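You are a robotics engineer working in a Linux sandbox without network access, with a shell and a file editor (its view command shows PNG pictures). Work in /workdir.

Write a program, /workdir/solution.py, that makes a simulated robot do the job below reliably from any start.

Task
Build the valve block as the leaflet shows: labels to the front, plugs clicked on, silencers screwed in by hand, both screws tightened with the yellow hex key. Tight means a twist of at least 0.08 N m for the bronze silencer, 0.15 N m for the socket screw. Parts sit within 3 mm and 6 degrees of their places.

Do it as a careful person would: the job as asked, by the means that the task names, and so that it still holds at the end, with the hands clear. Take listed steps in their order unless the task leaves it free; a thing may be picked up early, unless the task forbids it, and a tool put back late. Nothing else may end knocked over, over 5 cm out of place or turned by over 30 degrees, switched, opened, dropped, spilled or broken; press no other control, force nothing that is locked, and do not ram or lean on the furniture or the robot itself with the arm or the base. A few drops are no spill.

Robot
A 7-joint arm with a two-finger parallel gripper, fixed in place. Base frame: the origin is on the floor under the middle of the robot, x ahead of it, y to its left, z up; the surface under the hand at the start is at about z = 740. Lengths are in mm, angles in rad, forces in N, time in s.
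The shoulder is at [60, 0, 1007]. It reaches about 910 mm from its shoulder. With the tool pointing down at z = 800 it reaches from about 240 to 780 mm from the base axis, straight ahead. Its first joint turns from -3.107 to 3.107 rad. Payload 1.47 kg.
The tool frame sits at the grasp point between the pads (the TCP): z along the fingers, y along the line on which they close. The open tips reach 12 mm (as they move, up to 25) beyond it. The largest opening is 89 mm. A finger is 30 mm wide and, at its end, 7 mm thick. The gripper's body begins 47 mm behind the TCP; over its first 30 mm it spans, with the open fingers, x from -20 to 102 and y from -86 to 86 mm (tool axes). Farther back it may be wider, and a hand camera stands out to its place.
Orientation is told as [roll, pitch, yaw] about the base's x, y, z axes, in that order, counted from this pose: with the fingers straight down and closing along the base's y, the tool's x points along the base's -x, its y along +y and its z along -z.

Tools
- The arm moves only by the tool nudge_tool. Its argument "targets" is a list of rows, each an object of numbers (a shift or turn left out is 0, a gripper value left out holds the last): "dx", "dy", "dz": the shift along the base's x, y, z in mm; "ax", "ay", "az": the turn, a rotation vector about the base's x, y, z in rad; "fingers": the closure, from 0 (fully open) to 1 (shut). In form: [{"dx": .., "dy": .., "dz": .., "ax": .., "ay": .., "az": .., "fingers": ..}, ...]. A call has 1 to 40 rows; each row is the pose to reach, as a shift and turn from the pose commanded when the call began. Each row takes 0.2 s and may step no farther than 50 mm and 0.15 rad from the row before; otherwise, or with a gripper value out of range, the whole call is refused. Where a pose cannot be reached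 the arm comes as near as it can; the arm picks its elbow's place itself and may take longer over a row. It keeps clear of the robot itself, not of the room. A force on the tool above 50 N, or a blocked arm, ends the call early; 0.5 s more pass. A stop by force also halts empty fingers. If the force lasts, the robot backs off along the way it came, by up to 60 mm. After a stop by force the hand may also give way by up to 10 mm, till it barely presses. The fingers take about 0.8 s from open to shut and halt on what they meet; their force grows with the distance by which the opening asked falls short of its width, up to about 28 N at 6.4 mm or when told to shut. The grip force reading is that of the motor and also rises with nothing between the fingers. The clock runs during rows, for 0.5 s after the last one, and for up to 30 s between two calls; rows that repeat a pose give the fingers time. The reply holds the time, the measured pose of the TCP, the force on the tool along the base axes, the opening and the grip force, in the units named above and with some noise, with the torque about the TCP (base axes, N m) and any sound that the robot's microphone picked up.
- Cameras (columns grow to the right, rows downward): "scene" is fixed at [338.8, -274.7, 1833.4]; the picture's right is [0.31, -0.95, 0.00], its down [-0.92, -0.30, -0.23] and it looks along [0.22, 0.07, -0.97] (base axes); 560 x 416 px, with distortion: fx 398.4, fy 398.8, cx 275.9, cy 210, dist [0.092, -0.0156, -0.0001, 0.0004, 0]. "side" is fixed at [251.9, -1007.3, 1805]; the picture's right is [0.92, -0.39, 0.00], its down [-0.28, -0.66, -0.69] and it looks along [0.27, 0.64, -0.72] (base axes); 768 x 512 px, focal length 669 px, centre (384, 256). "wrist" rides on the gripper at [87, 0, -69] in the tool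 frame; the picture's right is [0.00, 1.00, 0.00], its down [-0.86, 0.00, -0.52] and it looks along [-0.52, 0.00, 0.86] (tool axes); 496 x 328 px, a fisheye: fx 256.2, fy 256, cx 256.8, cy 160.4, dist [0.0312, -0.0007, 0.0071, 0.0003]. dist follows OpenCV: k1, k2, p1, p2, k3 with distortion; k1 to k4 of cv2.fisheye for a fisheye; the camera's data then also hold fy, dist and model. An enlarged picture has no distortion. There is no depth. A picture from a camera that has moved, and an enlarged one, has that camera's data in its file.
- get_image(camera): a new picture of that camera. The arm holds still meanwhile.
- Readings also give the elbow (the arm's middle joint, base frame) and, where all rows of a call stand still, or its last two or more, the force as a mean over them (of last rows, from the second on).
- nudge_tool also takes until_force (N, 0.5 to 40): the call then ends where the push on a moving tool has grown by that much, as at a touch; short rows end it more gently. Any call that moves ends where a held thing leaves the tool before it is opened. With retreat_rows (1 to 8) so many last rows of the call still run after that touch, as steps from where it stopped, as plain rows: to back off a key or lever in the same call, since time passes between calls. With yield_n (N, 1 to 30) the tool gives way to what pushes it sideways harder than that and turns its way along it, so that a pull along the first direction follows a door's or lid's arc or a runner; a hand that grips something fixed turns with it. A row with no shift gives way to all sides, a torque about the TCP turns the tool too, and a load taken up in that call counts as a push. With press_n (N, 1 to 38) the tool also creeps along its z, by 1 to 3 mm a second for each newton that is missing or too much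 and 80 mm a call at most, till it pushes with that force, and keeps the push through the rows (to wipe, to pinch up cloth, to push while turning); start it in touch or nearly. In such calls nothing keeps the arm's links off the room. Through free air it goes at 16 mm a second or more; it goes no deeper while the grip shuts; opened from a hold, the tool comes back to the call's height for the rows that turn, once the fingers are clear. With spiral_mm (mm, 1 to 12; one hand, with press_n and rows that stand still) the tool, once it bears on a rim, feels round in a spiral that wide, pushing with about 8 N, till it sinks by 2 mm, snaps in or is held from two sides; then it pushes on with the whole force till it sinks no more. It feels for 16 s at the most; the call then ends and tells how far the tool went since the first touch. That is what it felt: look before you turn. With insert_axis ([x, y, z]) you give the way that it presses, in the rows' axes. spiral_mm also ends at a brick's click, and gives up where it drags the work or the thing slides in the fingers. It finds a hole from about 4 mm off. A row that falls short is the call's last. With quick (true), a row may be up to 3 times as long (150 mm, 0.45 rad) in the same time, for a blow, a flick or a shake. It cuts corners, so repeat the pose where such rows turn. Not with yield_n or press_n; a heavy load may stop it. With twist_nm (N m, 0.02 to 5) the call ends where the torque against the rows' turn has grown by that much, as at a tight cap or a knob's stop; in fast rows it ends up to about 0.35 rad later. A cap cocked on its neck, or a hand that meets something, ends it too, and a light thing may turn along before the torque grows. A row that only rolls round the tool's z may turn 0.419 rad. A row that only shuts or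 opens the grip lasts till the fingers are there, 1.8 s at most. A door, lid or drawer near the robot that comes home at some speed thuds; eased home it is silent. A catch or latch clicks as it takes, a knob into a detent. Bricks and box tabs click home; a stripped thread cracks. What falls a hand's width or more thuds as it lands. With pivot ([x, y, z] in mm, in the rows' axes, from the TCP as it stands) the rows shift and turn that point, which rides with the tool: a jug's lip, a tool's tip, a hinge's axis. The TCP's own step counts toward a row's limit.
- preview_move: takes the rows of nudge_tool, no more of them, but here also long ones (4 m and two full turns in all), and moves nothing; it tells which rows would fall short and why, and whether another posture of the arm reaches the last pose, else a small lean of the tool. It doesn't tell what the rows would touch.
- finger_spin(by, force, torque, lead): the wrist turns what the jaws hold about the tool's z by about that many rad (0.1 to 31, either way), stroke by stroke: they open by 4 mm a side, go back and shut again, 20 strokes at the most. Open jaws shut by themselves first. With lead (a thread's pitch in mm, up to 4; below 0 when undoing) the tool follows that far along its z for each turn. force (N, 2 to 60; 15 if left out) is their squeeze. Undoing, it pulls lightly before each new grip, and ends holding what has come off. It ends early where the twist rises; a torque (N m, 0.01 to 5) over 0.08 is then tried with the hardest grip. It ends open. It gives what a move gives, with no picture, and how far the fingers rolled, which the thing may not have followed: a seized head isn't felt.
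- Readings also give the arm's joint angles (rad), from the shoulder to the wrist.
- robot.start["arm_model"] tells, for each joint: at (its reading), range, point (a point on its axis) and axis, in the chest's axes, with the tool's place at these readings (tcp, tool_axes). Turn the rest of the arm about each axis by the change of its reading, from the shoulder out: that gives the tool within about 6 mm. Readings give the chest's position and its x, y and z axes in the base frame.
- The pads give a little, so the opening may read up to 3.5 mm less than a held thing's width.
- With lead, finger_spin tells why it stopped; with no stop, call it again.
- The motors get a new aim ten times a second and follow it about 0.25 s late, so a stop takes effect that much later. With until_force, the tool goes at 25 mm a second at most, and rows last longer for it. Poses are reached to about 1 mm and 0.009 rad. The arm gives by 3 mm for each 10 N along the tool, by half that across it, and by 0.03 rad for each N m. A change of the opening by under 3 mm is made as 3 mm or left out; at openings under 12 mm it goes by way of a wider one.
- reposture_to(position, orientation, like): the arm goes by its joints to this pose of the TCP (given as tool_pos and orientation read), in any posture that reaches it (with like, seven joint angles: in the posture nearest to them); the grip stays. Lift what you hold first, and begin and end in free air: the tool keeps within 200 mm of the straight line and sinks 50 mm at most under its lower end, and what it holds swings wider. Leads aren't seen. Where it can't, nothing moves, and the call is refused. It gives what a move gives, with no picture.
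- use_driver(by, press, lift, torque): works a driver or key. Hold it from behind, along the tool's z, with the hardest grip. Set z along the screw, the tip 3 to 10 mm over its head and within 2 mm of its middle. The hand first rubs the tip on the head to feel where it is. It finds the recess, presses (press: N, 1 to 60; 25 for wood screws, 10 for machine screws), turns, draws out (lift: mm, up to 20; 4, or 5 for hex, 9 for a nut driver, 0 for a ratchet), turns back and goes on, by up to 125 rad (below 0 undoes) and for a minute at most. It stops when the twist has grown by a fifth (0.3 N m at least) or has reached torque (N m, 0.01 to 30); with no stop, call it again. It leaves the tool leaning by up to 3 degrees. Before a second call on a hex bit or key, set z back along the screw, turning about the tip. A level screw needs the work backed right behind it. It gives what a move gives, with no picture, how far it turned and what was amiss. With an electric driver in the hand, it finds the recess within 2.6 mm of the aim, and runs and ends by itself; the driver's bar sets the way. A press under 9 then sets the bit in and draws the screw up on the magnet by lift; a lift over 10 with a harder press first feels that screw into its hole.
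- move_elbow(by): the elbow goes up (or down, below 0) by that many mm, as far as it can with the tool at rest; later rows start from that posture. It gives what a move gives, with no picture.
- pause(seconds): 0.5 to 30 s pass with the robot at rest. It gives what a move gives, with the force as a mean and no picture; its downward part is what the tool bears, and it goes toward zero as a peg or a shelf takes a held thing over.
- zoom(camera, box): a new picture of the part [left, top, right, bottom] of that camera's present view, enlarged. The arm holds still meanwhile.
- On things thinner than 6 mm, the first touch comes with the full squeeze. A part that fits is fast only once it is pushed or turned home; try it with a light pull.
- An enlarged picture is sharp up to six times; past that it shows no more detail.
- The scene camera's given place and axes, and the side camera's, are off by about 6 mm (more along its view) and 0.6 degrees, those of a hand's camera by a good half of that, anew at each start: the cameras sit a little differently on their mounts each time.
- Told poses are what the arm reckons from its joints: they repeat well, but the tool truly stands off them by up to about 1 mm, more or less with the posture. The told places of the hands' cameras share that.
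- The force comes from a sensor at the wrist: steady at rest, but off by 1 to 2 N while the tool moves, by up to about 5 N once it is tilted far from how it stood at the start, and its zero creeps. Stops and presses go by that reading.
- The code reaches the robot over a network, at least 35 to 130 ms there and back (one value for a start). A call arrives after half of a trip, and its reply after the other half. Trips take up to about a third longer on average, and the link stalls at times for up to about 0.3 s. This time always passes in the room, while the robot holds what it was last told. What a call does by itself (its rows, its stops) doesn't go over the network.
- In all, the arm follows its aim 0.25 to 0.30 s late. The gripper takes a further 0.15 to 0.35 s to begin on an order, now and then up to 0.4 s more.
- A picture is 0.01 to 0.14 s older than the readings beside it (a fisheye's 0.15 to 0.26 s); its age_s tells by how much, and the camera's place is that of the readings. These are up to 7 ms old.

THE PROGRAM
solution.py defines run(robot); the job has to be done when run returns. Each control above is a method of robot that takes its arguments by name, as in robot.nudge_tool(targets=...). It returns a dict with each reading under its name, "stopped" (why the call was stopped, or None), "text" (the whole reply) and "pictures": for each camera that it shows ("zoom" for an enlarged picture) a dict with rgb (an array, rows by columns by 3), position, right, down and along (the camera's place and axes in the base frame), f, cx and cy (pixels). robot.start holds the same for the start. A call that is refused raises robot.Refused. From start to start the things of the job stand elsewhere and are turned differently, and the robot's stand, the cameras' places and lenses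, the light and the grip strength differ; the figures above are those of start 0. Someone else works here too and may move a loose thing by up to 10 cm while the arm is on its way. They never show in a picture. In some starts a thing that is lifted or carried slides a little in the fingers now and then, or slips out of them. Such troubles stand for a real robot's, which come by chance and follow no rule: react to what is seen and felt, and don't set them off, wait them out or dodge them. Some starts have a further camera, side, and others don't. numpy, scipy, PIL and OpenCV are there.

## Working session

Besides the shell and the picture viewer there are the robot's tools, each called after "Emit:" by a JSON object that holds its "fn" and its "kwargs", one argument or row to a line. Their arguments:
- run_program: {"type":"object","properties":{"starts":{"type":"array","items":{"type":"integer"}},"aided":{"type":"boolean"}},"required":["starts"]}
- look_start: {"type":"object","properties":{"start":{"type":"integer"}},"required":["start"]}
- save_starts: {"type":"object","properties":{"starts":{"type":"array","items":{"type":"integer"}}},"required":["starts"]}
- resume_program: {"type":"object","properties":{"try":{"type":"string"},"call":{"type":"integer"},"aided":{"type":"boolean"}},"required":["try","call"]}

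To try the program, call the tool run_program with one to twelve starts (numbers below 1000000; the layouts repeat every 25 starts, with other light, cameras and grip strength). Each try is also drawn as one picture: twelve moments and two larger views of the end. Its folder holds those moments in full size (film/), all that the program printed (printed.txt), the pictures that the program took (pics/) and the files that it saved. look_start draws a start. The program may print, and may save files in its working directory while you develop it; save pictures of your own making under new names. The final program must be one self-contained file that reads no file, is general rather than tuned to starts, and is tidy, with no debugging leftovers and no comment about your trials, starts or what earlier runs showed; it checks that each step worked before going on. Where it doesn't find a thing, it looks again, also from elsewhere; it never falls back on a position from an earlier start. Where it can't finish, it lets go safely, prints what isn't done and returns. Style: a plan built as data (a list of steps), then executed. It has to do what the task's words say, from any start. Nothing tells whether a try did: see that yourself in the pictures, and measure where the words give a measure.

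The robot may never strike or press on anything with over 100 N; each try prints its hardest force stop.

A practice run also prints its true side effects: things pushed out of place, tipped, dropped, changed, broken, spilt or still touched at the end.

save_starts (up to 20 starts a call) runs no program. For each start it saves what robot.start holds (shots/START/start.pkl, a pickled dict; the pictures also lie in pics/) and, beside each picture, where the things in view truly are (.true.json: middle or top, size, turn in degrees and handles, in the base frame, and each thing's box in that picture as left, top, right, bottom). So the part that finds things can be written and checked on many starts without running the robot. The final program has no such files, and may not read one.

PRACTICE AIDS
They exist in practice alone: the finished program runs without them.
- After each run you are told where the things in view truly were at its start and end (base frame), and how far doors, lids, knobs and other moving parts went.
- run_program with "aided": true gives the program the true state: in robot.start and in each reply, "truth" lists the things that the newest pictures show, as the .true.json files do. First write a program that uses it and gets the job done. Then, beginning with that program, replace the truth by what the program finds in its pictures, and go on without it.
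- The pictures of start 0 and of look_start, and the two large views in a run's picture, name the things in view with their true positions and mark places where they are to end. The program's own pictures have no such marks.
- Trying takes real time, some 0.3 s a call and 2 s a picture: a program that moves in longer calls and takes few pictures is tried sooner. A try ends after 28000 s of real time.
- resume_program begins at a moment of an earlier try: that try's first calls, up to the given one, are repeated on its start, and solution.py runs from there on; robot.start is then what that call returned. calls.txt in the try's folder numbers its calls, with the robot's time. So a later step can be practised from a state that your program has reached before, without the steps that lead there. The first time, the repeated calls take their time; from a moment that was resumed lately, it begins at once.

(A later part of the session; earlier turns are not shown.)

```bash
cd /workdir && cat src/d_view.py src/e_kinds.py
```

```text
# ---------------------------------------------------------------- pictures

# Each paint's hue and the half width round it (degrees), and its least and most saturation, with the bench as grey.
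HUES = {'blue': (222, 22, 0.45, 2), 'navy': (226, 26, 0.14, 0.75), 'red': (0, 13, 0.38, 2), 'orange': (25, 13, 0.33, 2),
        'yellow': (53, 17, 0.3, 2), 'brass': (47, 21, 0.3, 2), 'bronze': (33, 20, 0.24, 2)}
EDGE_BIAS = 0.12
Placed = namedtuple('Placed', 'shape pose')
Proof = namedtuple('Proof', 'area shown paint edges merit')


def ramp(values, middle, width):
    return np.clip((values - middle) / width + 0.5, 0, 1)


def coarse(spacing):
    """The nearest of a few standard spacings, so that sampled shapes can be reused."""
    return 2 ** (round(3 * math.log2(spacing)) / 3)


@functools.lru_cache(maxsize=None)
def fingers(opening):
    """The fingers and their links at an opening in whole millimetres, in the tool frame."""
    tip = tip_depth(opening)
    return Shape(*(block(width, outer - inner, tip - back, tip - front, (0, side * (opening + inner + outer) / 2))
                   for width, inner, outer, front, back in ((30, 0.6, 7, 0, 18), (30, 0.6, 14, 17, 45),
                                                            (34, 2, 26, 36, 60), (34, 2, 55, 48, 90))
                   for side in (-1, 1)))


class Eye:
    """The hand's camera: its pose in the tool frame, its lens and its colour cast."""

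    def __init__(self, picture, tool):
        self.lens = picture
        self.mount = invert(tool) @ pose(picture['position'], np.c_[picture['right'], picture['down'], picture['along']])
        self.mount[:3, :3] = turn(turn_of(self.mount))
        self.cast = np.ones(3, np.float32)

    def box(self, seen, radius):
        """The part of the fisheye picture that holds a ball, whose middle is given in the camera's frame."""
        lens, off = self.lens, math.atan2(norm(seen[:2]), seen[2])
        middle = np.array([lens['cx'], lens['cy']]) + lens['f'] * off * level(heading(seen))[:2]
        size = np.array(lens['rgb'].shape[1::-1])
        half = np.clip(lens['f'] * math.atan2(radius, norm(seen)), 35, size.min() / 2)
        middle = np.clip(middle, half, size - half)
        return [int(round(side)) for side in (*(middle - half), *(middle + half))]


class View:
    """An undistorted picture from the hand's camera, with the pose and opening that the hand had."""

    def __init__(self, picture, tool, opening, eye):
        self.rgb = picture['rgb']
        self.focal, self.centre = picture['f'], np.array([picture['cx'], picture['cy']])
        self.size = np.array(self.rgb.shape[1::-1])
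        self.tool, self.eye, self.fingers = tool, eye, Placed(fingers(round(opening)), tool)
        self.smooth = cv2.GaussianBlur(np.sqrt(self.rgb.astype(np.float32) + 8) * 16, (0, 0), 0.7)
        self.grain = float(np.median(np.linalg.norm(np.diff(self.smooth, axis=1), axis=2)))

    @property
    def camera(self):
        return self.tool @ self.eye.mount

    def pixels(self, points):
        seen = carry(invert(self.camera), points)
        return seen[..., :2] / np.maximum(seen[..., 2:], 1.0) * self.focal + self.centre

    def holds(self, pixels, border=4):
        return ((pixels > border) & (pixels < self.size - 1 - border)).all(-1)

    def point_at(self, pixel, height):
        """Where the ray of this pixel meets the level plane at this height."""
        ray = self.camera[:3, :3] @ np.r_[(np.asarray(pixel) - self.centre) / self.focal, 1]
        return self.camera[:3, 3] + ray * (height - self.camera[2, 3]) / min(ray[2], -1e-3)

    def scale(self, point):
        """Millimetres per pixel at this point."""
        return max(carry(invert(self.camera), point)[2], 30.0) / self.focal

    def covered(self, placed, grown):
        """The mask of the pixels that these placed shapes cover, grown by some pixels."""
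        mask = np.zeros(self.size[::-1], np.uint8)
        for thing in placed:
            for piece in thing.shape.pieces:
                corners = np.clip(self.pixels(carry(thing.pose, corners_of(piece))), -20000, 20000)
                cv2.fillConvexPoly(mask, cv2.convexHull(np.round(corners).astype(np.int32)), 1)
        return cv2.dilate(mask, np.ones((2 * grown + 1,) * 2, np.uint8)) > 0

    def hidden(self, points, screens):
        """Which of the points lie behind or deep within these placed shapes."""
        hidden, eye = np.zeros(len(points), bool), self.camera[:3, 3]
        points = points + 3 * (eye - points) / np.linalg.norm(eye - points, axis=1, keepdims=True)
        middle = points.mean(0) if len(points) else eye
        ray, width = eye - middle, np.linalg.norm(points - middle, axis=1).max(initial=0)
        for screen in screens:
            off = carry(screen.pose, screen.shape.middle) - middle
            if norm(off - ray * np.clip(off @ ray / (ray @ ray + 1e-9), 0, 1)) < screen.shape.radius + width:
                inward = invert(screen.pose)
                hidden |= screen.shape.hides(carry(inward, points), carry(inward, eye), 0.3)
        return hidden

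    def paints(self):
        """For each paint and pixel: 1 where it is that paint, -1 where it is not, 0 where the picture cannot tell."""
        def hsv(blur):
            colours = cv2.GaussianBlur(self.rgb.astype(np.float32), (0, 0), blur) / self.eye.cast
            return cv2.split(cv2.cvtColor(colours / 255, cv2.COLOR_RGB2HSV))

        def hued(name, hue, saturation, value):
            middle, half, least, most = HUES[name]
            return (ramp(-np.abs(wrap(hue - middle, 360)), -half, 6) * ramp(saturation, least, 0.12)
                    * ramp(-saturation, -most, 0.08) * ramp(value * saturation, 0.05, 0.03))

        hue, saturation, value = sharp = hsv(0.8)
        maps = {name: hued(name, *sharp) for name in HUES}
        maps['bronze'] = hued('bronze', *hsv(1.5 / self.scale(self.point_at(self.size / 2, BENCH + 40))))
        blind = self.covered([self.fingers], 3)
        bright = value / np.median(value[~blind & (saturation <= max(0.2, np.median(saturation)))])
        maps['black'] = ramp(-bright, -0.62, 0.4) * ramp(-saturation * bright, -0.2, 0.08)
        maps['grey'] = ramp(-saturation, -0.28, 0.1)
        maps['mirror'] = np.ones_like(value)
        warm = ramp(saturation * np.cos(np.radians(hue - 45)), 0.06, 0.03)
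        maps['white'] = 0.45 + (warm - 0.45) * maps['grey'] * ramp(bright, 0.5, 0.1)     # colours may be print on it
        stack = np.array([2 * maps[name] - 1 for name in PAINTS], np.float32) * ~blind
        stack[:, [0, -1], :] = stack[:, :, [0, -1]] = 0
        return stack

    def painted(self, frames, points, normals, paints):
        """For a shape's skin at each of some poses: how its points' paints agree, the solid angles that they fill,
        and a score. A paint that the bare bench shows too earns nothing."""
        frames = invert(self.camera) @ np.asarray(frames)
        axes = frames[:, :3, :3].transpose(0, 2, 1)
        seen = points @ axes + frames[:, None, :3, 3]
        pixels = seen[..., :2] / np.maximum(seen[..., 2:], 1.0) * self.focal + self.centre
        columns, rows = np.moveaxis(np.clip(np.round(pixels), 0, self.size - 1).astype(int), -1, 0)
        filled = np.maximum(-(seen * (normals @ axes)).sum(-1), 0) / np.square(seen).sum(-1) ** 1.5
        marks = self.paints[paints, rows, columns]
        return marks, filled, (np.minimum(marks, paints > PAINTS.index('grey')) * filled).sum(1)

    def faces(self, shape, frame, screens):
        """The part of a shape's skin that faces the camera and that nothing hides."""
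        eye = carry(invert(frame), self.camera[:3, 3])
        points, normals, paints = shape.skin(coarse(max(shape.radius / 14, 2 * self.scale(carry(frame, shape.middle)))))
        keep = ((eye - points) * normals).sum(1) > 0
        lifted = points[keep] + 0.02 * normals[keep] / np.linalg.norm(normals[keep], axis=1, keepdims=True)
        keep[keep] = ~shape.hides(lifted, eye, 0) & ~self.hidden(carry(frame, lifted), screens)
        return points[keep], normals[keep], paints[keep]

    def edges(self, shape, frame, screens):
        """Points on the edges of a shape that should show, the edges' directions, and the points' spacing."""
        spacing = coarse(max(3 * self.scale(carry(frame, shape.middle)), shape.radius / 120))
        points, ways = shape.edges(carry(invert(frame), self.camera[:3, 3]), spacing)
        points, ways = carry(frame, points), ways @ frame[:3, :3].T
        keep = self.holds(self.pixels(points))
        keep[keep] = ~self.hidden(points[keep], [*screens, self.fingers])
        return points[keep], ways[keep], spacing

    def edges_near(self, points, ways, reach):
        """For points on a model's edges: the picture's edge near each, the direction across it, and its strength."""
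        pixels = self.pixels(points)
        along = self.pixels(points + 0.1 * ways) - pixels
        along /= np.linalg.norm(along, axis=1, keepdims=True) + 1e-12
        across = np.c_[-along[:, 1], along[:, 0]]
        steps = np.arange(-math.ceil(reach) - 1, math.ceil(reach) + 1.01, 0.5)
        profile = 0
        for side in (-1.5, 0, 1.5):
            grid = (pixels[:, None] + across[:, None] * steps[:, None] + along[:, None] * side).astype(np.float32)
            profile = profile + cv2.remap(self.smooth, grid[..., 0], grid[..., 1], cv2.INTER_LINEAR,
                                          borderMode=cv2.BORDER_REPLICATE) / 3
        slope, steps = np.linalg.norm(profile[:, 2:] - profile[:, :-2], axis=2), steps[1:-1]
        peak = (slope[:, 1:-1] > slope[:, :-2]) & (slope[:, 1:-1] >= slope[:, 2:])
        merit = np.where(peak, np.sqrt(slope[:, 1:-1]) * np.exp(-0.5 * (steps[1:-1] / (0.8 * reach)) ** 2), 0)
        rows, best = np.arange(len(points)), merit.argmax(1) + 1
        before, top, after = slope[rows, best - 1], slope[rows, best], slope[rows, best + 1]
        offset = steps[best] + 0.25 * (before - after) / np.minimum(before - 2 * top + after, -1e-6)
        strength = np.where(merit.max(1) > 0, np.clip((top - 1.5 * self.grain - 0.5) / 6, 0, 1), 0)
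        return np.where(strength > 0, offset, 0), across, strength


def slide(shape, frame, views, screens, step):
    """Slides and turns a shape on its level till its paints lie best on those in the views. Gives pose and score."""
    faces = [(view, view.faces(shape, frame, screens)) for view in views]
    finest = min(view.scale(carry(frame, shape.middle)) for view in views)
    for _ in range(80):
        middle = carry(frame, shape.middle)
        tries = np.repeat([swung(frame, middle, Z * side * step / shape.radius) for side in (0, -1, 1)], 9, axis=0)
        tries[:, :2, 3] += step * np.array(list(itertools.product((0, -1, 1), repeat=2)) * 3)
        scores = sum(view.painted(tries, *skin)[2] for view, skin in faces)
        frame = tries[scores.argmax()]
        if not scores.argmax():
            step /= 2
            if step < max(finest / 2, 0.2):
                break
    return frame, scores.max()


def fit(shape, start, views, slack, basis=None, reach=3.0, screens=(), begin=(0,) * 6):
    """Lays a shape's edges on those in the views, from a pose that is up to `reach` mm off.

    `slack` is how far the pose may shift and turn in the axes of `basis` (level axes at its middle if left out), and
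    `begin` is the shift and turn that is tried first.
    """
    basis = pose(carry(start, shape.middle)) if basis is None else basis
    change, firmness = np.array(begin, float), np.diag(1 / np.square(slack))
    frame = basis @ twist(change) @ invert(basis) @ start
    for share in (1, 1, 0.7, 0.5, 0.3, 0.15, 0, 0):
        normal, right = firmness.copy(), firmness @ -change
        for view in views:
            points, ways, _ = view.edges(shape, frame, screens)
            if len(points) < 8:
                continue
            middle, scale = points.mean(0), view.scale(points.mean(0))
            pixels_reach = max(reach * share / scale, 0.6 / scale, 2.0)
            offset, across, strength = view.edges_near(points, ways, pixels_reach)
            seen = carry(invert(view.camera), points)
            slant = -(across * seen[:, :2]).sum(1, keepdims=True) / seen[:, 2:]
            pull = np.c_[across, slant] * view.focal / seen[:, 2:] @ view.camera[:3, :3].T
            rows = np.c_[pull @ basis[:3, :3], np.cross(carry(invert(basis), points) - change[:3], pull @ basis[:3, :3])]
            weight = strength / (1 + (offset / (0.35 * pixels_reach)) ** 2) * min(1, 150 / len(points)) / 0.5 ** 2
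            # Light and blur bias all edges of one picture alike: allow for a small false shift, zoom and turn.
            size = math.sqrt(((points - middle) ** 2).sum(1).mean())
            bias = max(EDGE_BIAS, 0.3 * scale) * np.c_[pull, np.cross(points - middle, pull) / size,
                                                       pull @ (middle - view.camera[:3, 3]) / size]
            rows, shared = np.c_[rows, offset], bias.T * weight
            sums = rows.T @ (rows * weight[:, None])
            sums -= (shared @ rows).T @ np.linalg.solve(shared @ bias + np.eye(7), shared @ rows)
            normal, right = normal + sums[:6, :6], right + sums[:6, 6]
        change += np.linalg.solve(normal, right)
        frame = basis @ twist(change) @ invert(basis) @ start
    return frame


def judge(shape, frame, views, screens=()):
    """How well the views bear out a shape at a pose.

    Gives the area in view, the share of the shape that is within the pictures, the shares of its paint and of its
    edges that agree with them, and a merit by which rival poses can be ranked.
    """
    area = whole = agreed = earned = length = borne = 1e-6
    for view in views:
        (marks,), (filled,), (score,) = view.painted([frame], *view.faces(shape, frame, screens))
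        square = norm(carry(frame, shape.middle) - view.camera[:3, 3]) ** 2
        area, whole = area + square * filled @ (marks != 0), whole + square * filled.sum()
        agreed, earned = agreed + square * filled @ marks, earned + square * score
        points, ways, spacing = view.edges(shape, frame, screens)
        if len(points):
            scale = view.scale(points.mean(0))
            offset, _, strength = view.edges_near(points, ways, max(0.6 / scale, 2.0))
            borne += spacing * np.minimum(2 * strength, 1) @ (np.abs(offset) < max(1.0, 0.35 / scale))
            length += spacing * len(points)
    return Proof(area, area / whole, 0.5 + 0.5 * agreed / area, borne / (length + 1), earned / 10 + 2 * borne - length)


def settle(shape, start, view, slack, basis=None, screens=()):
    """The best of several fits to a close view, which begin at a pose and round it. Gives the pose and its proof."""
    levers = np.repeat([1, shape.radius], 3)
    begins = [np.zeros(6)] + [np.eye(6)[axis] * by / levers for by in (1.3, -1.3, 3, -3) for axis in range(6)
                              if slack[axis] * levers[axis] > 0.7 * abs(by)]
    best = None
    for begin in begins:
        frame = fit(shape, start, [view], slack, basis, 2, screens, begin)
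        proof = judge(shape, frame, [view], screens)
        if best is None or proof.merit > best[1].merit + 5:
            best = frame, proof
        if proof.edges > 0.88:
            break
    return best


# ---------------------------------------------------------------- the things of the job

QUARTER, HALF = math.pi / 2, math.pi


class Kind:
    """A kind of thing. Its origin is the middle of the face that it is mounted by, and its z points up from there.

    `folds` is how often it looks the same in a turn about z (0 for a round thing), and `rests` are the turns that
    take it from upright to each way in which it can lie on a level surface.
    """

    def __init__(self, name, count, folds, shape, rests=(Z * 0,), feet=0.0):
        self.name, self.count, self.folds, self.shape, self.feet = name, count, folds, shape, feet
        self.rests = [turn(rest) for rest in rests]
        self.paint, self.heart = shape.pieces[0].paint, corners_of(shape.pieces[0]).mean(0)

    def standing(self, axes, spot, floor):
        """The pose with these axes that rests on a floor with its heart over a spot."""
        place = spot - axes @ self.heart
        return pose((*place[:2], floor + self.feet - (self.shape.hull @ axes[2]).min()), axes)

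    def headings(self, axes, count=12):
        """These axes turned about the vertical in steps, leaving out those that look the same."""
        steps = count if abs(axes[2, 2]) < 0.999 else count // self.folds if self.folds else 1
        return [turn(Z * 2 * math.pi * step / count) @ axes for step in range(steps)]

    def like(self, frame, model):
        """Of the poses that look the same as this one, the nearest to a model."""
        angle = heading((invert(frame) @ model)[:, 0])
        return frame @ pose(axes=turn(Z * (angle - wrap(angle, 2 * math.pi / self.folds) if self.folds else angle)))

    def gap(self, frame, other):
        """The farthest that any point lies from its like at the other pose."""
        return np.linalg.norm(carry(self.like(frame, other), self.shape.hull) - carry(other, self.shape.hull), axis=1).max()

    def apart(self, frame, other):
        """Whether two poses differ by more than a fit would mend."""
        return self.gap(frame, other) > 7 or norm(turn_of(invert(self.like(frame, other)) @ other)) > 0.6


def label(foot, top):
    return block(18, 0.1, foot, top, (0, -25.9))


STATIONS = (-48, -16, 16, 48)
PORTS, POSTS = ((-102, 18), (102, 18)), ((-78, -12), (78, -12))
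SLOTS = (-63.75, -21.25, 21.25, 63.75)
PIN_HOLES = ((0, -14, 0, 4.6), (0, 14, 0, 3.1))
ON_SIDES = (Z * 0, Y * QUARTER, Y * -QUARTER, X * QUARTER, X * -QUARTER)

LEAFLET = Kind('leaflet', 1, 1, Shape(block(420, 1, 0, 303, paint='white')), [X * -0.523])
MANIFOLD = Kind('manifold', 1, 1, Shape(
    block(280, 104, -30.1, -30, paint='navy'), block(240, 69.5, -30, -0.05, paint='mirror'), block(240, 69.5, -0.05, 0),
    *(rod(radius, 0, 7, (x, y), paint='brass') for x in STATIONS for y, radius in ((-14, 4), (14, 2.5))),
    *(rod(8.8, 0, 37.6, post) for post in POSTS),
    rims=[(*port, 0, 5.75) for port in PORTS] + [(*post, 37.6, 4.25) for post in POSTS]
    + [(x, y, -26, 3.4) for x in (-130, 130) for y in (-42, 42)]), feet=5.9)
TRAY = Kind('parts holder', 1, 2, Shape(block(170, 50, -25, 0, paint='white')), feet=1)
STAND = Kind('key holder', 1, 4, Shape(block(63.8, 63.8, -48, 0, paint='white'), rims=[(0, 0, 0, 4.6)]), feet=4)
BAR = Kind('clamp bar', 1, 2, Shape(
    block(184, 26, 0, 14, paint='yellow'), rims=[(x, 0, *mouth) for x in (-78, 78) for mouth in ((14, 4.5), (0, 10))]),
    [Z * 0, X * QUARTER, X * HALF])
KEY = Kind('hex key', 1, 2, Shape(block(76, 15.9, 88.4, 106, rounding=3.9, paint='yellow'), rod(3.3, 0, 88.4, paint='black')),
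           [X * (QUARTER - 0.05)])
VALVE = Kind('valve', 3, 1, Shape(
    block(21.66, 27.6, 0, 34, (0, -12), 0.5, 'blue'), block(21.66, 24, 0, 34, (0, 13.8), 0.5, 'black'),
    block(9.6, 7.6, 34, 40.5, (0, 14), paint='brass'), label(14, 30), rims=PIN_HOLES), [*ON_SIDES, X * (HALF - 0.17)])
BLANK = Kind('blanking block', 1, 1, Shape(block(21.66, 51.6, 0, 34, rounding=0.5, paint='red'), label(14, 30), rims=PIN_HOLES),
             [*ON_SIDES, X * HALF])
PLUG = Kind('plug', 3, 2, Shape(
    block(17.8, 19.9, 0, 24, rounding=1.6, paint='orange'), rod(3, 24, 26, rounding=(0, 0.8)),
    block(10.6, 8.6, -0.05, 0.05, paint='orange')), [Z * 0, Y * QUARTER, X * QUARTER, Y * (HALF - 0.3), X * (HALF - 0.27)])
SILENCER = Kind('silencer', 2, 0, Shape(
    rod(8.95, 6, 30, paint='bronze'), rod(7.5, 10, 32.1, paint='bronze'), rod(9.95, 0, 6, paint='brass'),
    rod(5, -7, 0, paint='brass')),
    [Z * 0, X * (QUARTER + 0.04), X * HALF])
SCREW = Kind('screw', 2, 0, Shape(rod(6.45, 0, 8, rounding=(0.5, 0.5), paint='black'), rod(3.9, -17, 0, paint='black')),
             [X * (QUARTER - 0.15), X * HALF])
KINDS = (LEAFLET, MANIFOLD, TRAY, STAND, BAR, KEY, VALVE, BLANK, PLUG, SILENCER, SCREW)
```

```bash
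cd /workdir && cat src/f_world.py src/g_arm.py
```

```text
# ---------------------------------------------------------------- finding things

RESTING = (5, 5, 0.2, 0.003, 0.003, 0.2)        # the slack of a thing on a level surface
LOOSE = (8, 8, 8, 0.02, 0.02, 0.1)              # and of one seen by a camera that is not calibrated yet
Guess = namedtuple('Guess', 'kind pose proof')


class Thing:
    def __init__(self, kind, frame):
        self.kind, self.shape, self.pose = kind, kind.shape, frame
        self.fixed = kind is MANIFOLD       # it is not expected to move
        self.clicked = False                # it was heard to snap home
        self.failures = 0                   # of tries to pick it
        self.views = []                     # the close ones that showed it where it is now

    @property
    def middle(self):
        return carry(self.pose, self.shape.middle)


def sound(proof):
    return proof.shown > 0.45 and proof.paint > 0.62 and proof.edges > 0.45 and proof.paint + proof.edges > 1.3


def guesses(kind, starts, views, screens, slack=RESTING, most=4):
    """The distinct poses to which the best of these starts settle, the likeliest first."""
    shape, step, distinct = kind.shape, kind.shape.radius / 3, []
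    slid = sorted((slide(shape, start, views, screens, step) for start in starts), key=lambda pair: -pair[1])
    for frame, score in slid:
        if score > max(0, 0.7 * slid[0][1]) and len(distinct) < most and all(kind.apart(frame, other) for other in distinct):
            distinct.append(frame)
    distinct += [swung(frame, carry(frame, shape.middle), Z * HALF) for frame in distinct[:1]]
    found = []
    for frame in distinct:
        scale = min(view.scale(frame[:3, 3]) for view in views)
        frame = fit(shape, slide(shape, frame, views, screens, step)[0], views, slack,
                    reach=max(2.0, 4 * scale, shape.radius / 25), screens=screens)
        proof = judge(shape, frame, views, screens)
        toppled = (1 - frame[2, 2]) ** 2 * 20 * scale       # a coarse picture needs more to show an unusual pose
        found.append(Guess(kind, frame, proof._replace(merit=proof.merit - toppled)))
    return sorted(found, key=lambda guess: -guess.proof.merit)


def calibrate(eye, manifold, views):
    """Finds how the camera sits on the hand, and where the manifold stands, from views of it from several sides.

    Gives how far, in mm, the views still disagree.
    """
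    told, shape = eye.mount, manifold.shape
    manifold.pose = MANIFOLD.standing(turn(Z * heading(manifold.pose[:, 0])), manifold.middle, BENCH)
    for reach in (5, 2):
        sightings, start = [], manifold.pose
        for view in views:
            frame = fit(shape, slide(shape, start, [view], (), 4)[0] if reach > 2 else start, [view], LOOSE, reach=reach)
            points = view.edges(shape, frame, ())[0][::8]
            trace('calib', reach, judge(shape, frame, [view]).edges)  # dev
            if judge(shape, frame, [view]).edges > 0.7:
                sightings.append((view, carry(invert(frame), points), view.pixels(points), view.scale(frame[:3, 3])))
        if len(sightings) < 3:
            return math.inf

        def misses(change):
            eye.mount = told @ twist(change[:6])
            manifold.pose = start @ pose((*change[6:8], 0), turn(Z * change[8]))
            return np.concatenate([(view.pixels(carry(manifold.pose, points)) - pixels).ravel() * scale / len(points) ** 0.5
                                   for view, points, pixels, scale in sightings])

        best = least_squares(lambda change: np.r_[misses(change) / 0.2, change[:3] / 4, change[3:6] / 0.007], np.zeros(9))
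    return norm(misses(best.x)) / math.sqrt(len(sightings))


class World:
    """The things whose places are known, and the one in the hand, which is not among them."""

    def __init__(self):
        self.things, self.held = [], None
        self.lost_at = None     # where a thing went missing that has not been looked for yet
        self.decoys = []        # things that a close look did not bear out

    def of(self, kind):
        return [thing for thing in self.things if thing.kind is kind]

    def besides(self, *things):
        return [thing for thing in self.things if thing not in things]

    def loose(self, kind):
        return [thing for thing in self.of(kind) if not thing.fixed]

    def mounted(self, kind, seat):
        """The thing of this kind that has been mounted at a seat, or None."""
        return next((thing for thing in self.of(kind) if thing.fixed and norm((thing.pose - seat)[:2, 3]) < 8), None)

    def lacks(self, kind):
        return len(self.of(kind)) + bool(self.held and self.held.kind is kind) < kind.count

    def berths(self, kind):
        """The poses at which holders take a thing of this kind."""
        if kind is KEY:
            return [stand.pose @ pose(Z * -44) for stand in self.of(STAND)]
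        return [tray.pose @ pose(X * slot) for tray in self.of(TRAY) for slot in SLOTS if not kind.folds]

    def berthed(self, kind, frame):
        return any(norm((frame - berth)[:3, 3]) < 8 for berth in self.berths(kind))

    def blobs(self, kind, view):
        """The middles of the patches of a kind's paint that no known thing accounts for."""
        known = [thing for thing in self.things if thing.kind.paint == kind.paint or thing.kind not in (MANIFOLD, TRAY, STAND)]
        mask = (view.paints[PAINTS.index(kind.paint)] > 0.3) & ~view.covered(known, 3)
        _, _, stats, middles = cv2.connectedComponentsWithStats(mask.astype(np.uint8))
        smallest = np.prod(np.sort(np.ptp(corners_of(kind.shape.pieces[0]), axis=0))[1:]) / 4
        spots = [view.point_at(middle, BENCH + 20) for middle in middles]
        return [middle for middle, spot, area in zip(middles[1:], spots[1:], stats[1:, cv2.CC_STAT_AREA])
                if area * view.scale(spot) ** 2 > smallest and norm(spot - SHOULDER) < 1300]

    def starts(self, kind, view, pixel):
        """Poses from which to try a kind on a patch of its paint: in a holder near it, or else lying on the bench."""
        hearts = [(berth, carry(berth, kind.heart)) for berth in self.berths(kind)]
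        berths = [berth for berth, heart in hearts if norm(view.pixels(heart) - pixel) * view.scale(heart) < 20]
        if berths:
            return [pose(berth[:3, 3], axes) for berth in berths for axes in kind.headings(np.eye(3))]
        return [kind.standing(axes, view.point_at(pixel, carry(kind.standing(axes, Z, BENCH), kind.heart)[2]), BENCH)
                for rest in kind.rests for axes in kind.headings(rest)]

    def notice(self, views, kinds, slack=RESTING):
        """Adds the things of these kinds that the views show and that are not known yet."""
        found = []
        for kind, view in itertools.product(filter(self.lacks, kinds), views):
            for pixel in self.blobs(kind, view):
                best = guesses(kind, self.starts(kind, view, pixel), [view], self.things, slack)[:1]
                found += [(guess, view) for guess in best if sound(guess.proof)]
        for guess, view in sorted(found, key=lambda pair: (not self.berthed(*pair[0][:2]), -pair[0].proof.merit)):
            proof = judge(guess.kind.shape, guess.pose, [view], self.things)
            heart = carry(guess.pose, guess.kind.heart)
            others = self.things + [decoy for decoy in self.decoys if decoy.kind is guess.kind]
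            alone = all(thing.shape.distance(carry(invert(thing.pose), [heart]))[0] > 3 for thing in others)
            if sound(proof) and proof.area > 0.7 * guess.proof.area and alone and self.lacks(guess.kind):
                self.things.append(Thing(guess.kind, guess.pose))
                trace('noticed', guess.kind.name, guess.pose, proof)  # dev

    def review(self, views):
        """Forgets the loose things that the views show to be gone, and adds those that they show anew."""
        for view, thing in itertools.product(views, list(self.things)):
            if not thing.fixed and thing in self.things:
                proof = judge(thing.shape, thing.pose, [view], self.besides(thing))
                if proof.shown > 0.7 and proof.area > thing.shape.radius ** 2 / 2 and proof.paint < 0.55:
                    self.things.remove(thing)
                    trace('gone', thing.kind.name, thing.pose, proof)  # dev
        for kinds in ((LEAFLET,), (TRAY, STAND), (BAR, KEY, VALVE, BLANK, PLUG, SILENCER), (VALVE, PLUG, SILENCER), (SCREW,)):
            self.notice(views, kinds)

    def examine(self, thing, view):
        """Settles a loose thing's pose from a close view.

        Gives the lead of that pose over the best other one. If the thing is not there, forgets it and gives None.
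        """
        kind, screens = thing.kind, self.besides(thing)
        starts = [thing.pose, *self.starts(kind, view, view.pixels(carry(thing.pose, kind.heart)))]
        found = [guess for guess in guesses(kind, starts, [view], screens, most=8) if sound(guess.proof)]
        if not found:
            self.things.remove(thing)
            self.decoys += [] if thing.views or self.berthed(kind, thing.pose) else [thing]
            return None
        if norm(carry(found[0].pose, kind.shape.middle) - thing.middle) > 5:
            thing.views = []

        def merit(guess):
            refits = [(fit(kind.shape, guess.pose, [old], RESTING, reach=2, screens=screens), old) for old in thing.views]
            return guess.proof.merit + sum(judge(kind.shape, frame, [old], screens).merit for frame, old in refits)

        (best, frame), *others = sorted(((merit(guess), guess.pose) for guess in found), key=lambda pair: -pair[0])
        trace('examined', kind.name, frame, found[0].proof, [(round(best - m), round(kind.gap(frame, f))) for m, f in others])  # dev
        thing.pose = settle(kind.shape, kind.like(frame, thing.pose), view, RESTING, screens=screens)[0]
        thing.views = thing.views[-2:] + [view]
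        for holder in self.of(STAND if kind is KEY else TRAY) if self.berthed(kind, frame) else ():
            holder.pose = fit(holder.shape, holder.pose, [view], (2, 2, 0.1, 0.003, 0.003, 0.03), screens=self.besides(holder))
        return min((best - rival for rival, other in others if kind.apart(frame, other)), default=math.inf)


# ---------------------------------------------------------------- the robot's controls

WIDEST = 89.0
LEVER = np.array([1, 1, 1, 100, 100, 100])      # weighs a pose's turn against its shift


def between(start, end, step=45.0, bend=0.14):
    """The poses on the straight way from one pose to another, without the first."""
    shift, swing = end[:3, 3] - start[:3, 3], turn_of(end[:3, :3] @ start[:3, :3].T)
    count = max(1, math.ceil(max(norm(shift) / step, norm(swing) / bend) - 1e-6))
    return [pose(start[:3, 3] + shift * k / count, turn(swing * k / count) @ start[:3, :3]) for k in range(1, count + 1)]


class Arm:
    """The robot's controls in terms of poses. `aim` is the commanded pose, from which the rows of a move count."""

    def __init__(self, robot):
        self.robot, self.heard = robot, []
        self.note(robot.start)
        self.aim = self.tool

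    def note(self, reply):
        self.reply, self.opening, self.stopped = reply, reply['opening'], reply['stopped']
        self.tool = pose(reply['tool_pos'], Rotation.from_euler('xyz', reply['orientation']).as_matrix() @ HAND_DOWN)
        self.force, self.moment = np.array(reply['wrist_force']), np.array(reply['moment'])
        self.joints = np.array(reply['joint angles'])
        self.heard += [line for line in reply['text'].splitlines() if line.startswith('heard')]

    def follow(self, poses, opening=None, **options):
        """Goes through the poses, one row each, and tells whether it got to the last."""
        for first in range(0, len(poses), 40):
            chunk, start = poses[first:first + 40], self.aim
            rows = [dict(zip(('dx', 'dy', 'dz', 'ax', 'ay', 'az'),
                             map(float, [*(goal - start)[:3, 3], *turn_of(goal[:3, :3] @ start[:3, :3].T)])))
                    for goal in chunk]
            if opening is not None:
                rows[0]['fingers'] = float(np.clip(1 - opening / WIDEST, 0, 1))
            self.note(self.robot.nudge_tool(targets=rows, **options))
            if not self.stopped and 'out of reach' not in self.reply['text']:
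                self.aim = chunk[-1]
                continue
            self.aim = self.tool
            if "row's line" in self.reply['text']:
                line = [step for pair in zip([start, *chunk], chunk) for step in between(*pair, 0.1, 0.001)]
                self.aim = min(line, key=lambda step: norm(twist_of(invert(step) @ self.tool) * LEVER))
            return False
        return True

    def go(self, *goals, step=45.0, **options):
        """Goes straight to each goal in turn and settles at the last."""
        poses = [row for pair in zip([self.aim, *goals], goals) for row in between(*pair, step)]
        return self.follow(poses + poses[-1:], **options)

    def reposture(self, goal, joints):
        angles = Rotation.from_matrix(goal[:3, :3] @ HAND_DOWN).as_euler('xyz')
        self.note(self.robot.reposture_to(position=goal[:3, 3].tolist(), orientation=angles.tolist(), like=joints.tolist()))
        self.aim = self.tool if self.stopped else goal
        return not self.stopped

    def rest(self):
        self.follow([self.aim] * 2)

    def grip(self, opening):
        self.follow([self.aim], opening)
```

```bash
cd /workdir && cat src/h_plan.py
```

```text
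# ---------------------------------------------------------------- room to move, and grips

# The hand behind its fingers, with some room to spare: palm, body, wrist, camera and the camera's bracket.
HAND = Shape(block(52, 116, -80, -42), block(88, 124, -175, -72), rod(52, -290, -170),
             block(56, 56, -80, -42, (82, 0)), block(110, 60, -150, -72, (74, 0)))
CAMERA = np.array([87.0, 0.0, -69.0])
SIGHT = np.array([-0.36, 0.0, 0.933])       # a line of sight from the camera that passes the fingers
HOVER = 55.0            # how far over a grip the hand stops to look
STEEPEST = 1.25         # the most that the hand is tilted at the bench

# A way to hold a kind: the axis that the fingers close along, the width there, the point to centre the pads on,
# and how far the finger tips should and must reach past that point. The first is the one that it is mounted with.
Hold = namedtuple('Hold', 'axis width heart reach least')
HOLDS = {
    VALVE: (Hold(Y, 52, (0, 0, 19), 9, -2), Hold(X, 22, (0, 0, 19), 9, -2)),
    BLANK: (Hold(Y, 52, (0, 0, 19), 9, -2), Hold(X, 22, (0, 0, 19), 9, -2)),
    PLUG: (Hold(Y, 20, (0, 0, 14), 8, -4), Hold(X, 18, (0, 0, 14), 8, -4)),
    BAR: (Hold(Y, 26, (44, 0, 8), 5, 1), Hold(Y, 26, (0, 0, 8), 5, -1), Hold(Z, 14, (0, 0, 7), 8, -1)),
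    SILENCER: (Hold(X, 18, (0, 0, 23), 7, 3),),
    SCREW: (Hold(X, 13, (0, 0, 5), 4, 2),),
    KEY: (Hold(X, 76, (0, 0, 97), 9, 3), Hold(Y, 16, (0, 0, 97), 9, 3)),
}
# `pose` is the thing's, `grip` the tool's in the thing's frame, and `goal` where to set it down for a new grip.
Pick = namedtuple('Pick', 'pose hold grip opening goal')


class Trouble(Exception):
    """A move did not go as planned; the step may be tried again."""


def tilt_of(frame):
    """How far a tool is from pointing straight down."""
    return math.acos(np.clip(-frame[2, 2], -1, 1))


def opened(width, by=8.0):
    return min(width + by, WIDEST)


class Room:
    """The bench, and points on the things that are in the way."""

    def __init__(self, things):
        clouds = [carry(thing.pose, thing.shape.cloud) for thing in things]
        self.points = np.vstack([np.zeros((0, 3)), *clouds])
        self.shyness = np.concatenate([[], *(np.full(len(cloud), 10.0 * (thing.kind is LEAFLET))
                                             for thing, cloud in zip(things, clouds))])

    def around(self, shape, frame, far=30.0):
        """How far a placed shape is from the nearest thing, or `far` if that is less."""
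        corners = carry(frame, shape.hull)
        near = ((self.points > corners.min(0) - far - 10) & (self.points < corners.max(0) + far + 10)).all(1)
        return (shape.distance(carry(invert(frame), self.points[near])) - self.shyness[near]).min(initial=far)

    def for_hand(self, tool, opening):
        """The room that the hand has at this pose; negative if the arm cannot put it there."""
        over_bench = carry(tool, HAND.hull)[:, 2].min() - BENCH
        if over_bench < 0 or joints_for(tool) is None:
            return -1.0
        return min(over_bench + 3, self.around(HAND, tool) * 1.5, self.around(fingers(round(opening)), tool))

    def for_load(self, tool, opening, load):
        """The room that the hand has, with the things that it holds placed in the tool frame."""
        parts = [Placed(HAND, np.eye(4)), Placed(fingers(round(opening)), np.eye(4)), *load]
        return min(self.around(shape, tool @ frame) for shape, frame in parts)

    def takes(self, tool, opening, rise=HOVER, least=2.0):
        """Whether the hand can come straight down to this pose."""
        return self.for_hand(tool, opening) >= least and joints_for(shifted(tool, Z * rise)) is not None


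def variants(kind, frame):
    """The poses of a kind that look the same as this one."""
    count = kind.folds or 24
    return [frame @ pose(axes=turn(Z * 2 * math.pi * step / count)) for step in range(count)]


def floor_of(kind, axes):
    """The plane, in a thing's frame, that the fingers must stay above when it is set down with these axes."""
    return (Z, 2.1) if axes[2, 2] > 0.99 else (axes[2], (kind.shape.hull @ axes[2]).min() + 2)


def grip_with(hold, axes, floors):
    """The tool's pose in a thing's frame that puts most of the pads on it and keeps the tips off the floors, or None."""
    across, along = axes[:, 0], axes[:, 2]

    def reach(aside):
        return min(hold.reach, *((up @ (hold.heart + aside * across) - 15 * abs(up @ across) - height) / max(-up @ along, 0.02)
                                 for up, height in floors))

    aside = max(np.arange(-12, 13, 2), key=lambda aside: (reach(aside) >= hold.least, reach(aside) - 0.25 * abs(aside)))
    if reach(aside) < hold.least or any(up @ along > 0.05 for up, _ in floors):
        return None
    return pose(hold.heart + aside * across + (reach(aside) - tip_depth(hold.width)) * along, axes)


def approaches(thing):
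    """The ways in which the hand can meet a thing as it lies: its pose, the hold, and the tool's axes in its frame."""
    kind = thing.kind
    for frame, hold, side in itertools.product(variants(kind, thing.pose)[::1 if kind.folds else 2], HOLDS[kind], (1, -1)):
        if abs(frame[2, :3] @ hold.axis) < 0.08 and (side > 0 or kind.folds):
            for angle in np.radians(np.arange(0, 360, 5)):
                along = turn(hold.axis * angle) @ (X if hold.axis[2] else -Z)
                axes = np.c_[np.cross(side * hold.axis, along), side * hold.axis, along]
                if tilt_of(frame[:3, :3] @ axes) <= STEEPEST:
                    yield frame, hold, axes


def picks(thing, rest, room, joints):
    """The picks that there is room for and after which the thing can be put into this rest, the best first."""
    kind, found = thing.kind, []
    for frame, hold, axes in approaches(thing):
        grip = grip_with(hold, axes, [floor_of(kind, frame[:3, :3]), floor_of(kind, rest)])
        posture = None if grip is None or abs(rest[2] @ hold.axis) > 0.05 else joints_for(frame @ grip)
        if posture is not None and HAND.distance(carry(invert(grip), kind.shape.hull)).min() > 3:
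            tilts = np.array([tilt_of(frame @ grip), tilt_of(rest @ axes)])
            cost = (tilts @ (1 + tilts) + 0.03 * np.abs(posture - joints).sum()
                    + 0.5 * (hold is not HOLDS[kind][0]) + 0.2 * (kind.folds == 1 and grip[0, 0] < 0))
            found.append((cost, frame, hold, grip))
    for least, spare in ((5, 14), (2, 14), (1.5, 7)):
        for _, frame, hold, grip in sorted(found, key=lambda option: option[0]):
            if room.takes(frame @ grip, opened(hold.width, spare), least=least):
                yield Pick(frame, hold, grip, opened(hold.width, spare), None)


def free_spots(room, kind, near):
    """Places within easy reach where the bench has room for a thing of this kind, the nearest first."""
    spots = [np.array([x, y, BENCH]) for x in range(420, 701, 40) for y in range(-440, 441, 40)]
    spots = sorted((spot for spot in spots if norm(spot[:2] - SHOULDER[:2]) < 640), key=lambda spot: norm(spot - near))
    free = (spot for spot in spots if np.linalg.norm(room.points[:, :2] - spot[:2], axis=1).min() > kind.shape.radius + 30)
    return list(itertools.islice(free, 12))


def put_down(kind, hold, grip, rest, room, spots, joints):
    """Where on these spots the hand can set down what it holds, in this rest, the easiest first at each spot."""
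    hull = np.vstack([HAND.hull, fingers(round(opened(hold.width))).hull])
    if carry(kind.standing(rest, Z, BENCH) @ grip, hull)[:, 2].min() < BENCH + 0.5:
        return
    for spot in spots:
        frames = [kind.standing(turn(Z * step * math.pi / 8) @ rest, spot, BENCH) for step in range(16)]
        postures = [(frame, joints_for(frame @ grip, STRETCH - 10)) for frame in frames]
        for frame, _ in sorted((pair for pair in postures if pair[1] is not None), key=lambda pair: norm(pair[1] - joints)):
            if room.takes(frame @ grip, opened(hold.width), least=4):
                yield frame


def plan_pick(world, thing, serves, joints):
    """A pick whose grip `serves` the work to come; or else one that brings the thing nearer to such a pick; or None."""
    kind, room, refused, effort = thing.kind, Room(world.besides(thing)), set(), itertools.count()
    spots = free_spots(room, kind, thing.middle)

    def direct(thing):
        for pick in picks(thing, np.eye(3), room, joints):
            way = (pick.hold.width, *np.round(pick.grip, 2).ravel())
            if way not in refused and serves(pick.hold, pick.grip):
                return pick
            refused.add(way)
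        return None

    def plan(thing, regrips):
        if not regrips:
            return direct(thing)
        for rest in kind.rests[:1] if kind.folds and regrips == 1 else kind.rests[kind is SILENCER:]:
            for pick in itertools.islice(picks(thing, rest, room, joints), 6):
                goals = put_down(kind, pick.hold, pick.grip, rest, room, spots, joints_for(pick.pose @ pick.grip))
                for goal in itertools.islice(goals, 14):
                    if next(effort) < 300 and plan(Thing(kind, goal), regrips - 1):
                        return pick._replace(goal=goal)
        return None

    return next(filter(None, (plan(thing, regrips) for regrips in range(4))), None)


def sector(room, tool, about, opening):
    """The widest range of angles, up to a little over half a turn, through which the tool can swing about an upright.

    Gives the highest and the lowest angle.
    """
    step, runs, before = math.pi / 24, [[]], None
    for angle in step * np.arange(-24, 60):
        swing = swung(tool, about, Z * angle)
        joints = joints_for(swing) if room.takes(swing, opening, 25) else None
        if joints is None or before is not None and np.abs(joints - before).max() > 0.6:
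            runs.append([])
        runs[-1] += [] if joints is None else [angle]
        before = joints
    widest = max(runs, key=len)[:48] or [0.0]
    spare = max(0, len(widest) - 29) // 2
    return widest[-1 - spare], widest[spare]


def seat_for(room, kind, seat, hold, grip):
    """The like of a seat at which there is room to mount a thing with this grip, and to turn it; or None."""
    if kind in (SILENCER, SCREW, KEY):
        high, low = sector(room, seat @ grip, seat[:3, 3], opened(hold.width) if kind is not KEY else hold.width)
        return swung(seat, seat[:3, 3], Z * high) if high - low > (2.0 if kind is KEY else 0.7) else None
    if hold is not HOLDS[kind][0] or tilt_of(seat @ grip) > 0.2 or kind is BAR and grip[0, 0] < 0:
        return None
    return next((frame for frame in sorted(variants(kind, seat), key=lambda frame: -(frame @ grip)[:3, 0] @ seat[:3, 0])
                 if room.takes(frame @ grip, opened(hold.width))), None)


def route(room, start, goal, joints, opening, load):
    """The lowest clear way between two poses: straight up to one pose, by the joints to another, and straight down.

    Gives those two poses, or None.
    """
    def lowest(tool):
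        parts = [Placed(HAND, np.eye(4)), Placed(fingers(round(opening)), np.eye(4)), *load]
        return min(carry(tool @ frame, shape.hull)[:, 2].min() for shape, frame in parts)

    def raised(tool, height):
        up, inward = shifted(tool, Z * max(height - lowest(tool), 0)), -level(heading(tool[:3, 3] - SHOULDER))
        drawn = (shifted(up, inward * by) for by in range(0, 240, 12))
        return tool if height < lowest(tool) + 3 else next((each for each in drawn if joints_for(each, roll_limit=4) is not None), None)

    def clear(tools, least):
        return all(room.for_load(tool, opening, load) >= least and lowest(tool) > BENCH + 10 for tool in tools)

    margins = [min(room.for_load(end, opening, load) - 1, 8) for end in (start, goal)]
    for height in BENCH + np.arange(55, 400, 22):
        first, last = raised(start, height), raised(goal, height)
        if first is None or last is None or joints_for(last) is None:
            continue
        before = joints if first is start else joints_for(first, roll_limit=4)
        swing = joints_for(last) - before
        shares = np.linspace(0, 1, 2 + int(norm(swing * [30, 30, 15, 25, 12, 15, 8])))
        if (clear(between(start, first, 15), margins[0]) and clear(between(goal, last, 15), margins[1])
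                and clear((tool_at(before + share * swing) for share in shares), 12)):
            return first, last
    return None


def viewpoints(point, distance, side, joints):
    """Poses from which the hand's camera sees a point from a distance, and from one side if given; the best first."""
    found = []
    for step, nod, lean in itertools.product(range(16), (0, 0.3, -0.3), (0, 0.35, 0.7)):
        axes = turn(np.cross(level(heading(point - SHOULDER)), Z) * lean) @ turn(Z * step * math.pi / 8) @ HAND_DOWN @ turn(Y * nod)
        tool = pose(point - axes @ (CAMERA + distance * SIGHT), axes)
        posture = joints_for(tool, STRETCH - 5)
        if posture is not None:
            wanted = -Z if side is None else -0.8 * Z - 0.6 * level(side)
            found.append((norm(axes @ SIGHT - wanted) * (1 if side is None else 3) + 0.6 * tilt_of(tool)
                          + 0.05 * np.abs(posture - joints).sum(), tool))
    return [tool for _, tool in sorted(found, key=lambda pair: pair[0])]
```

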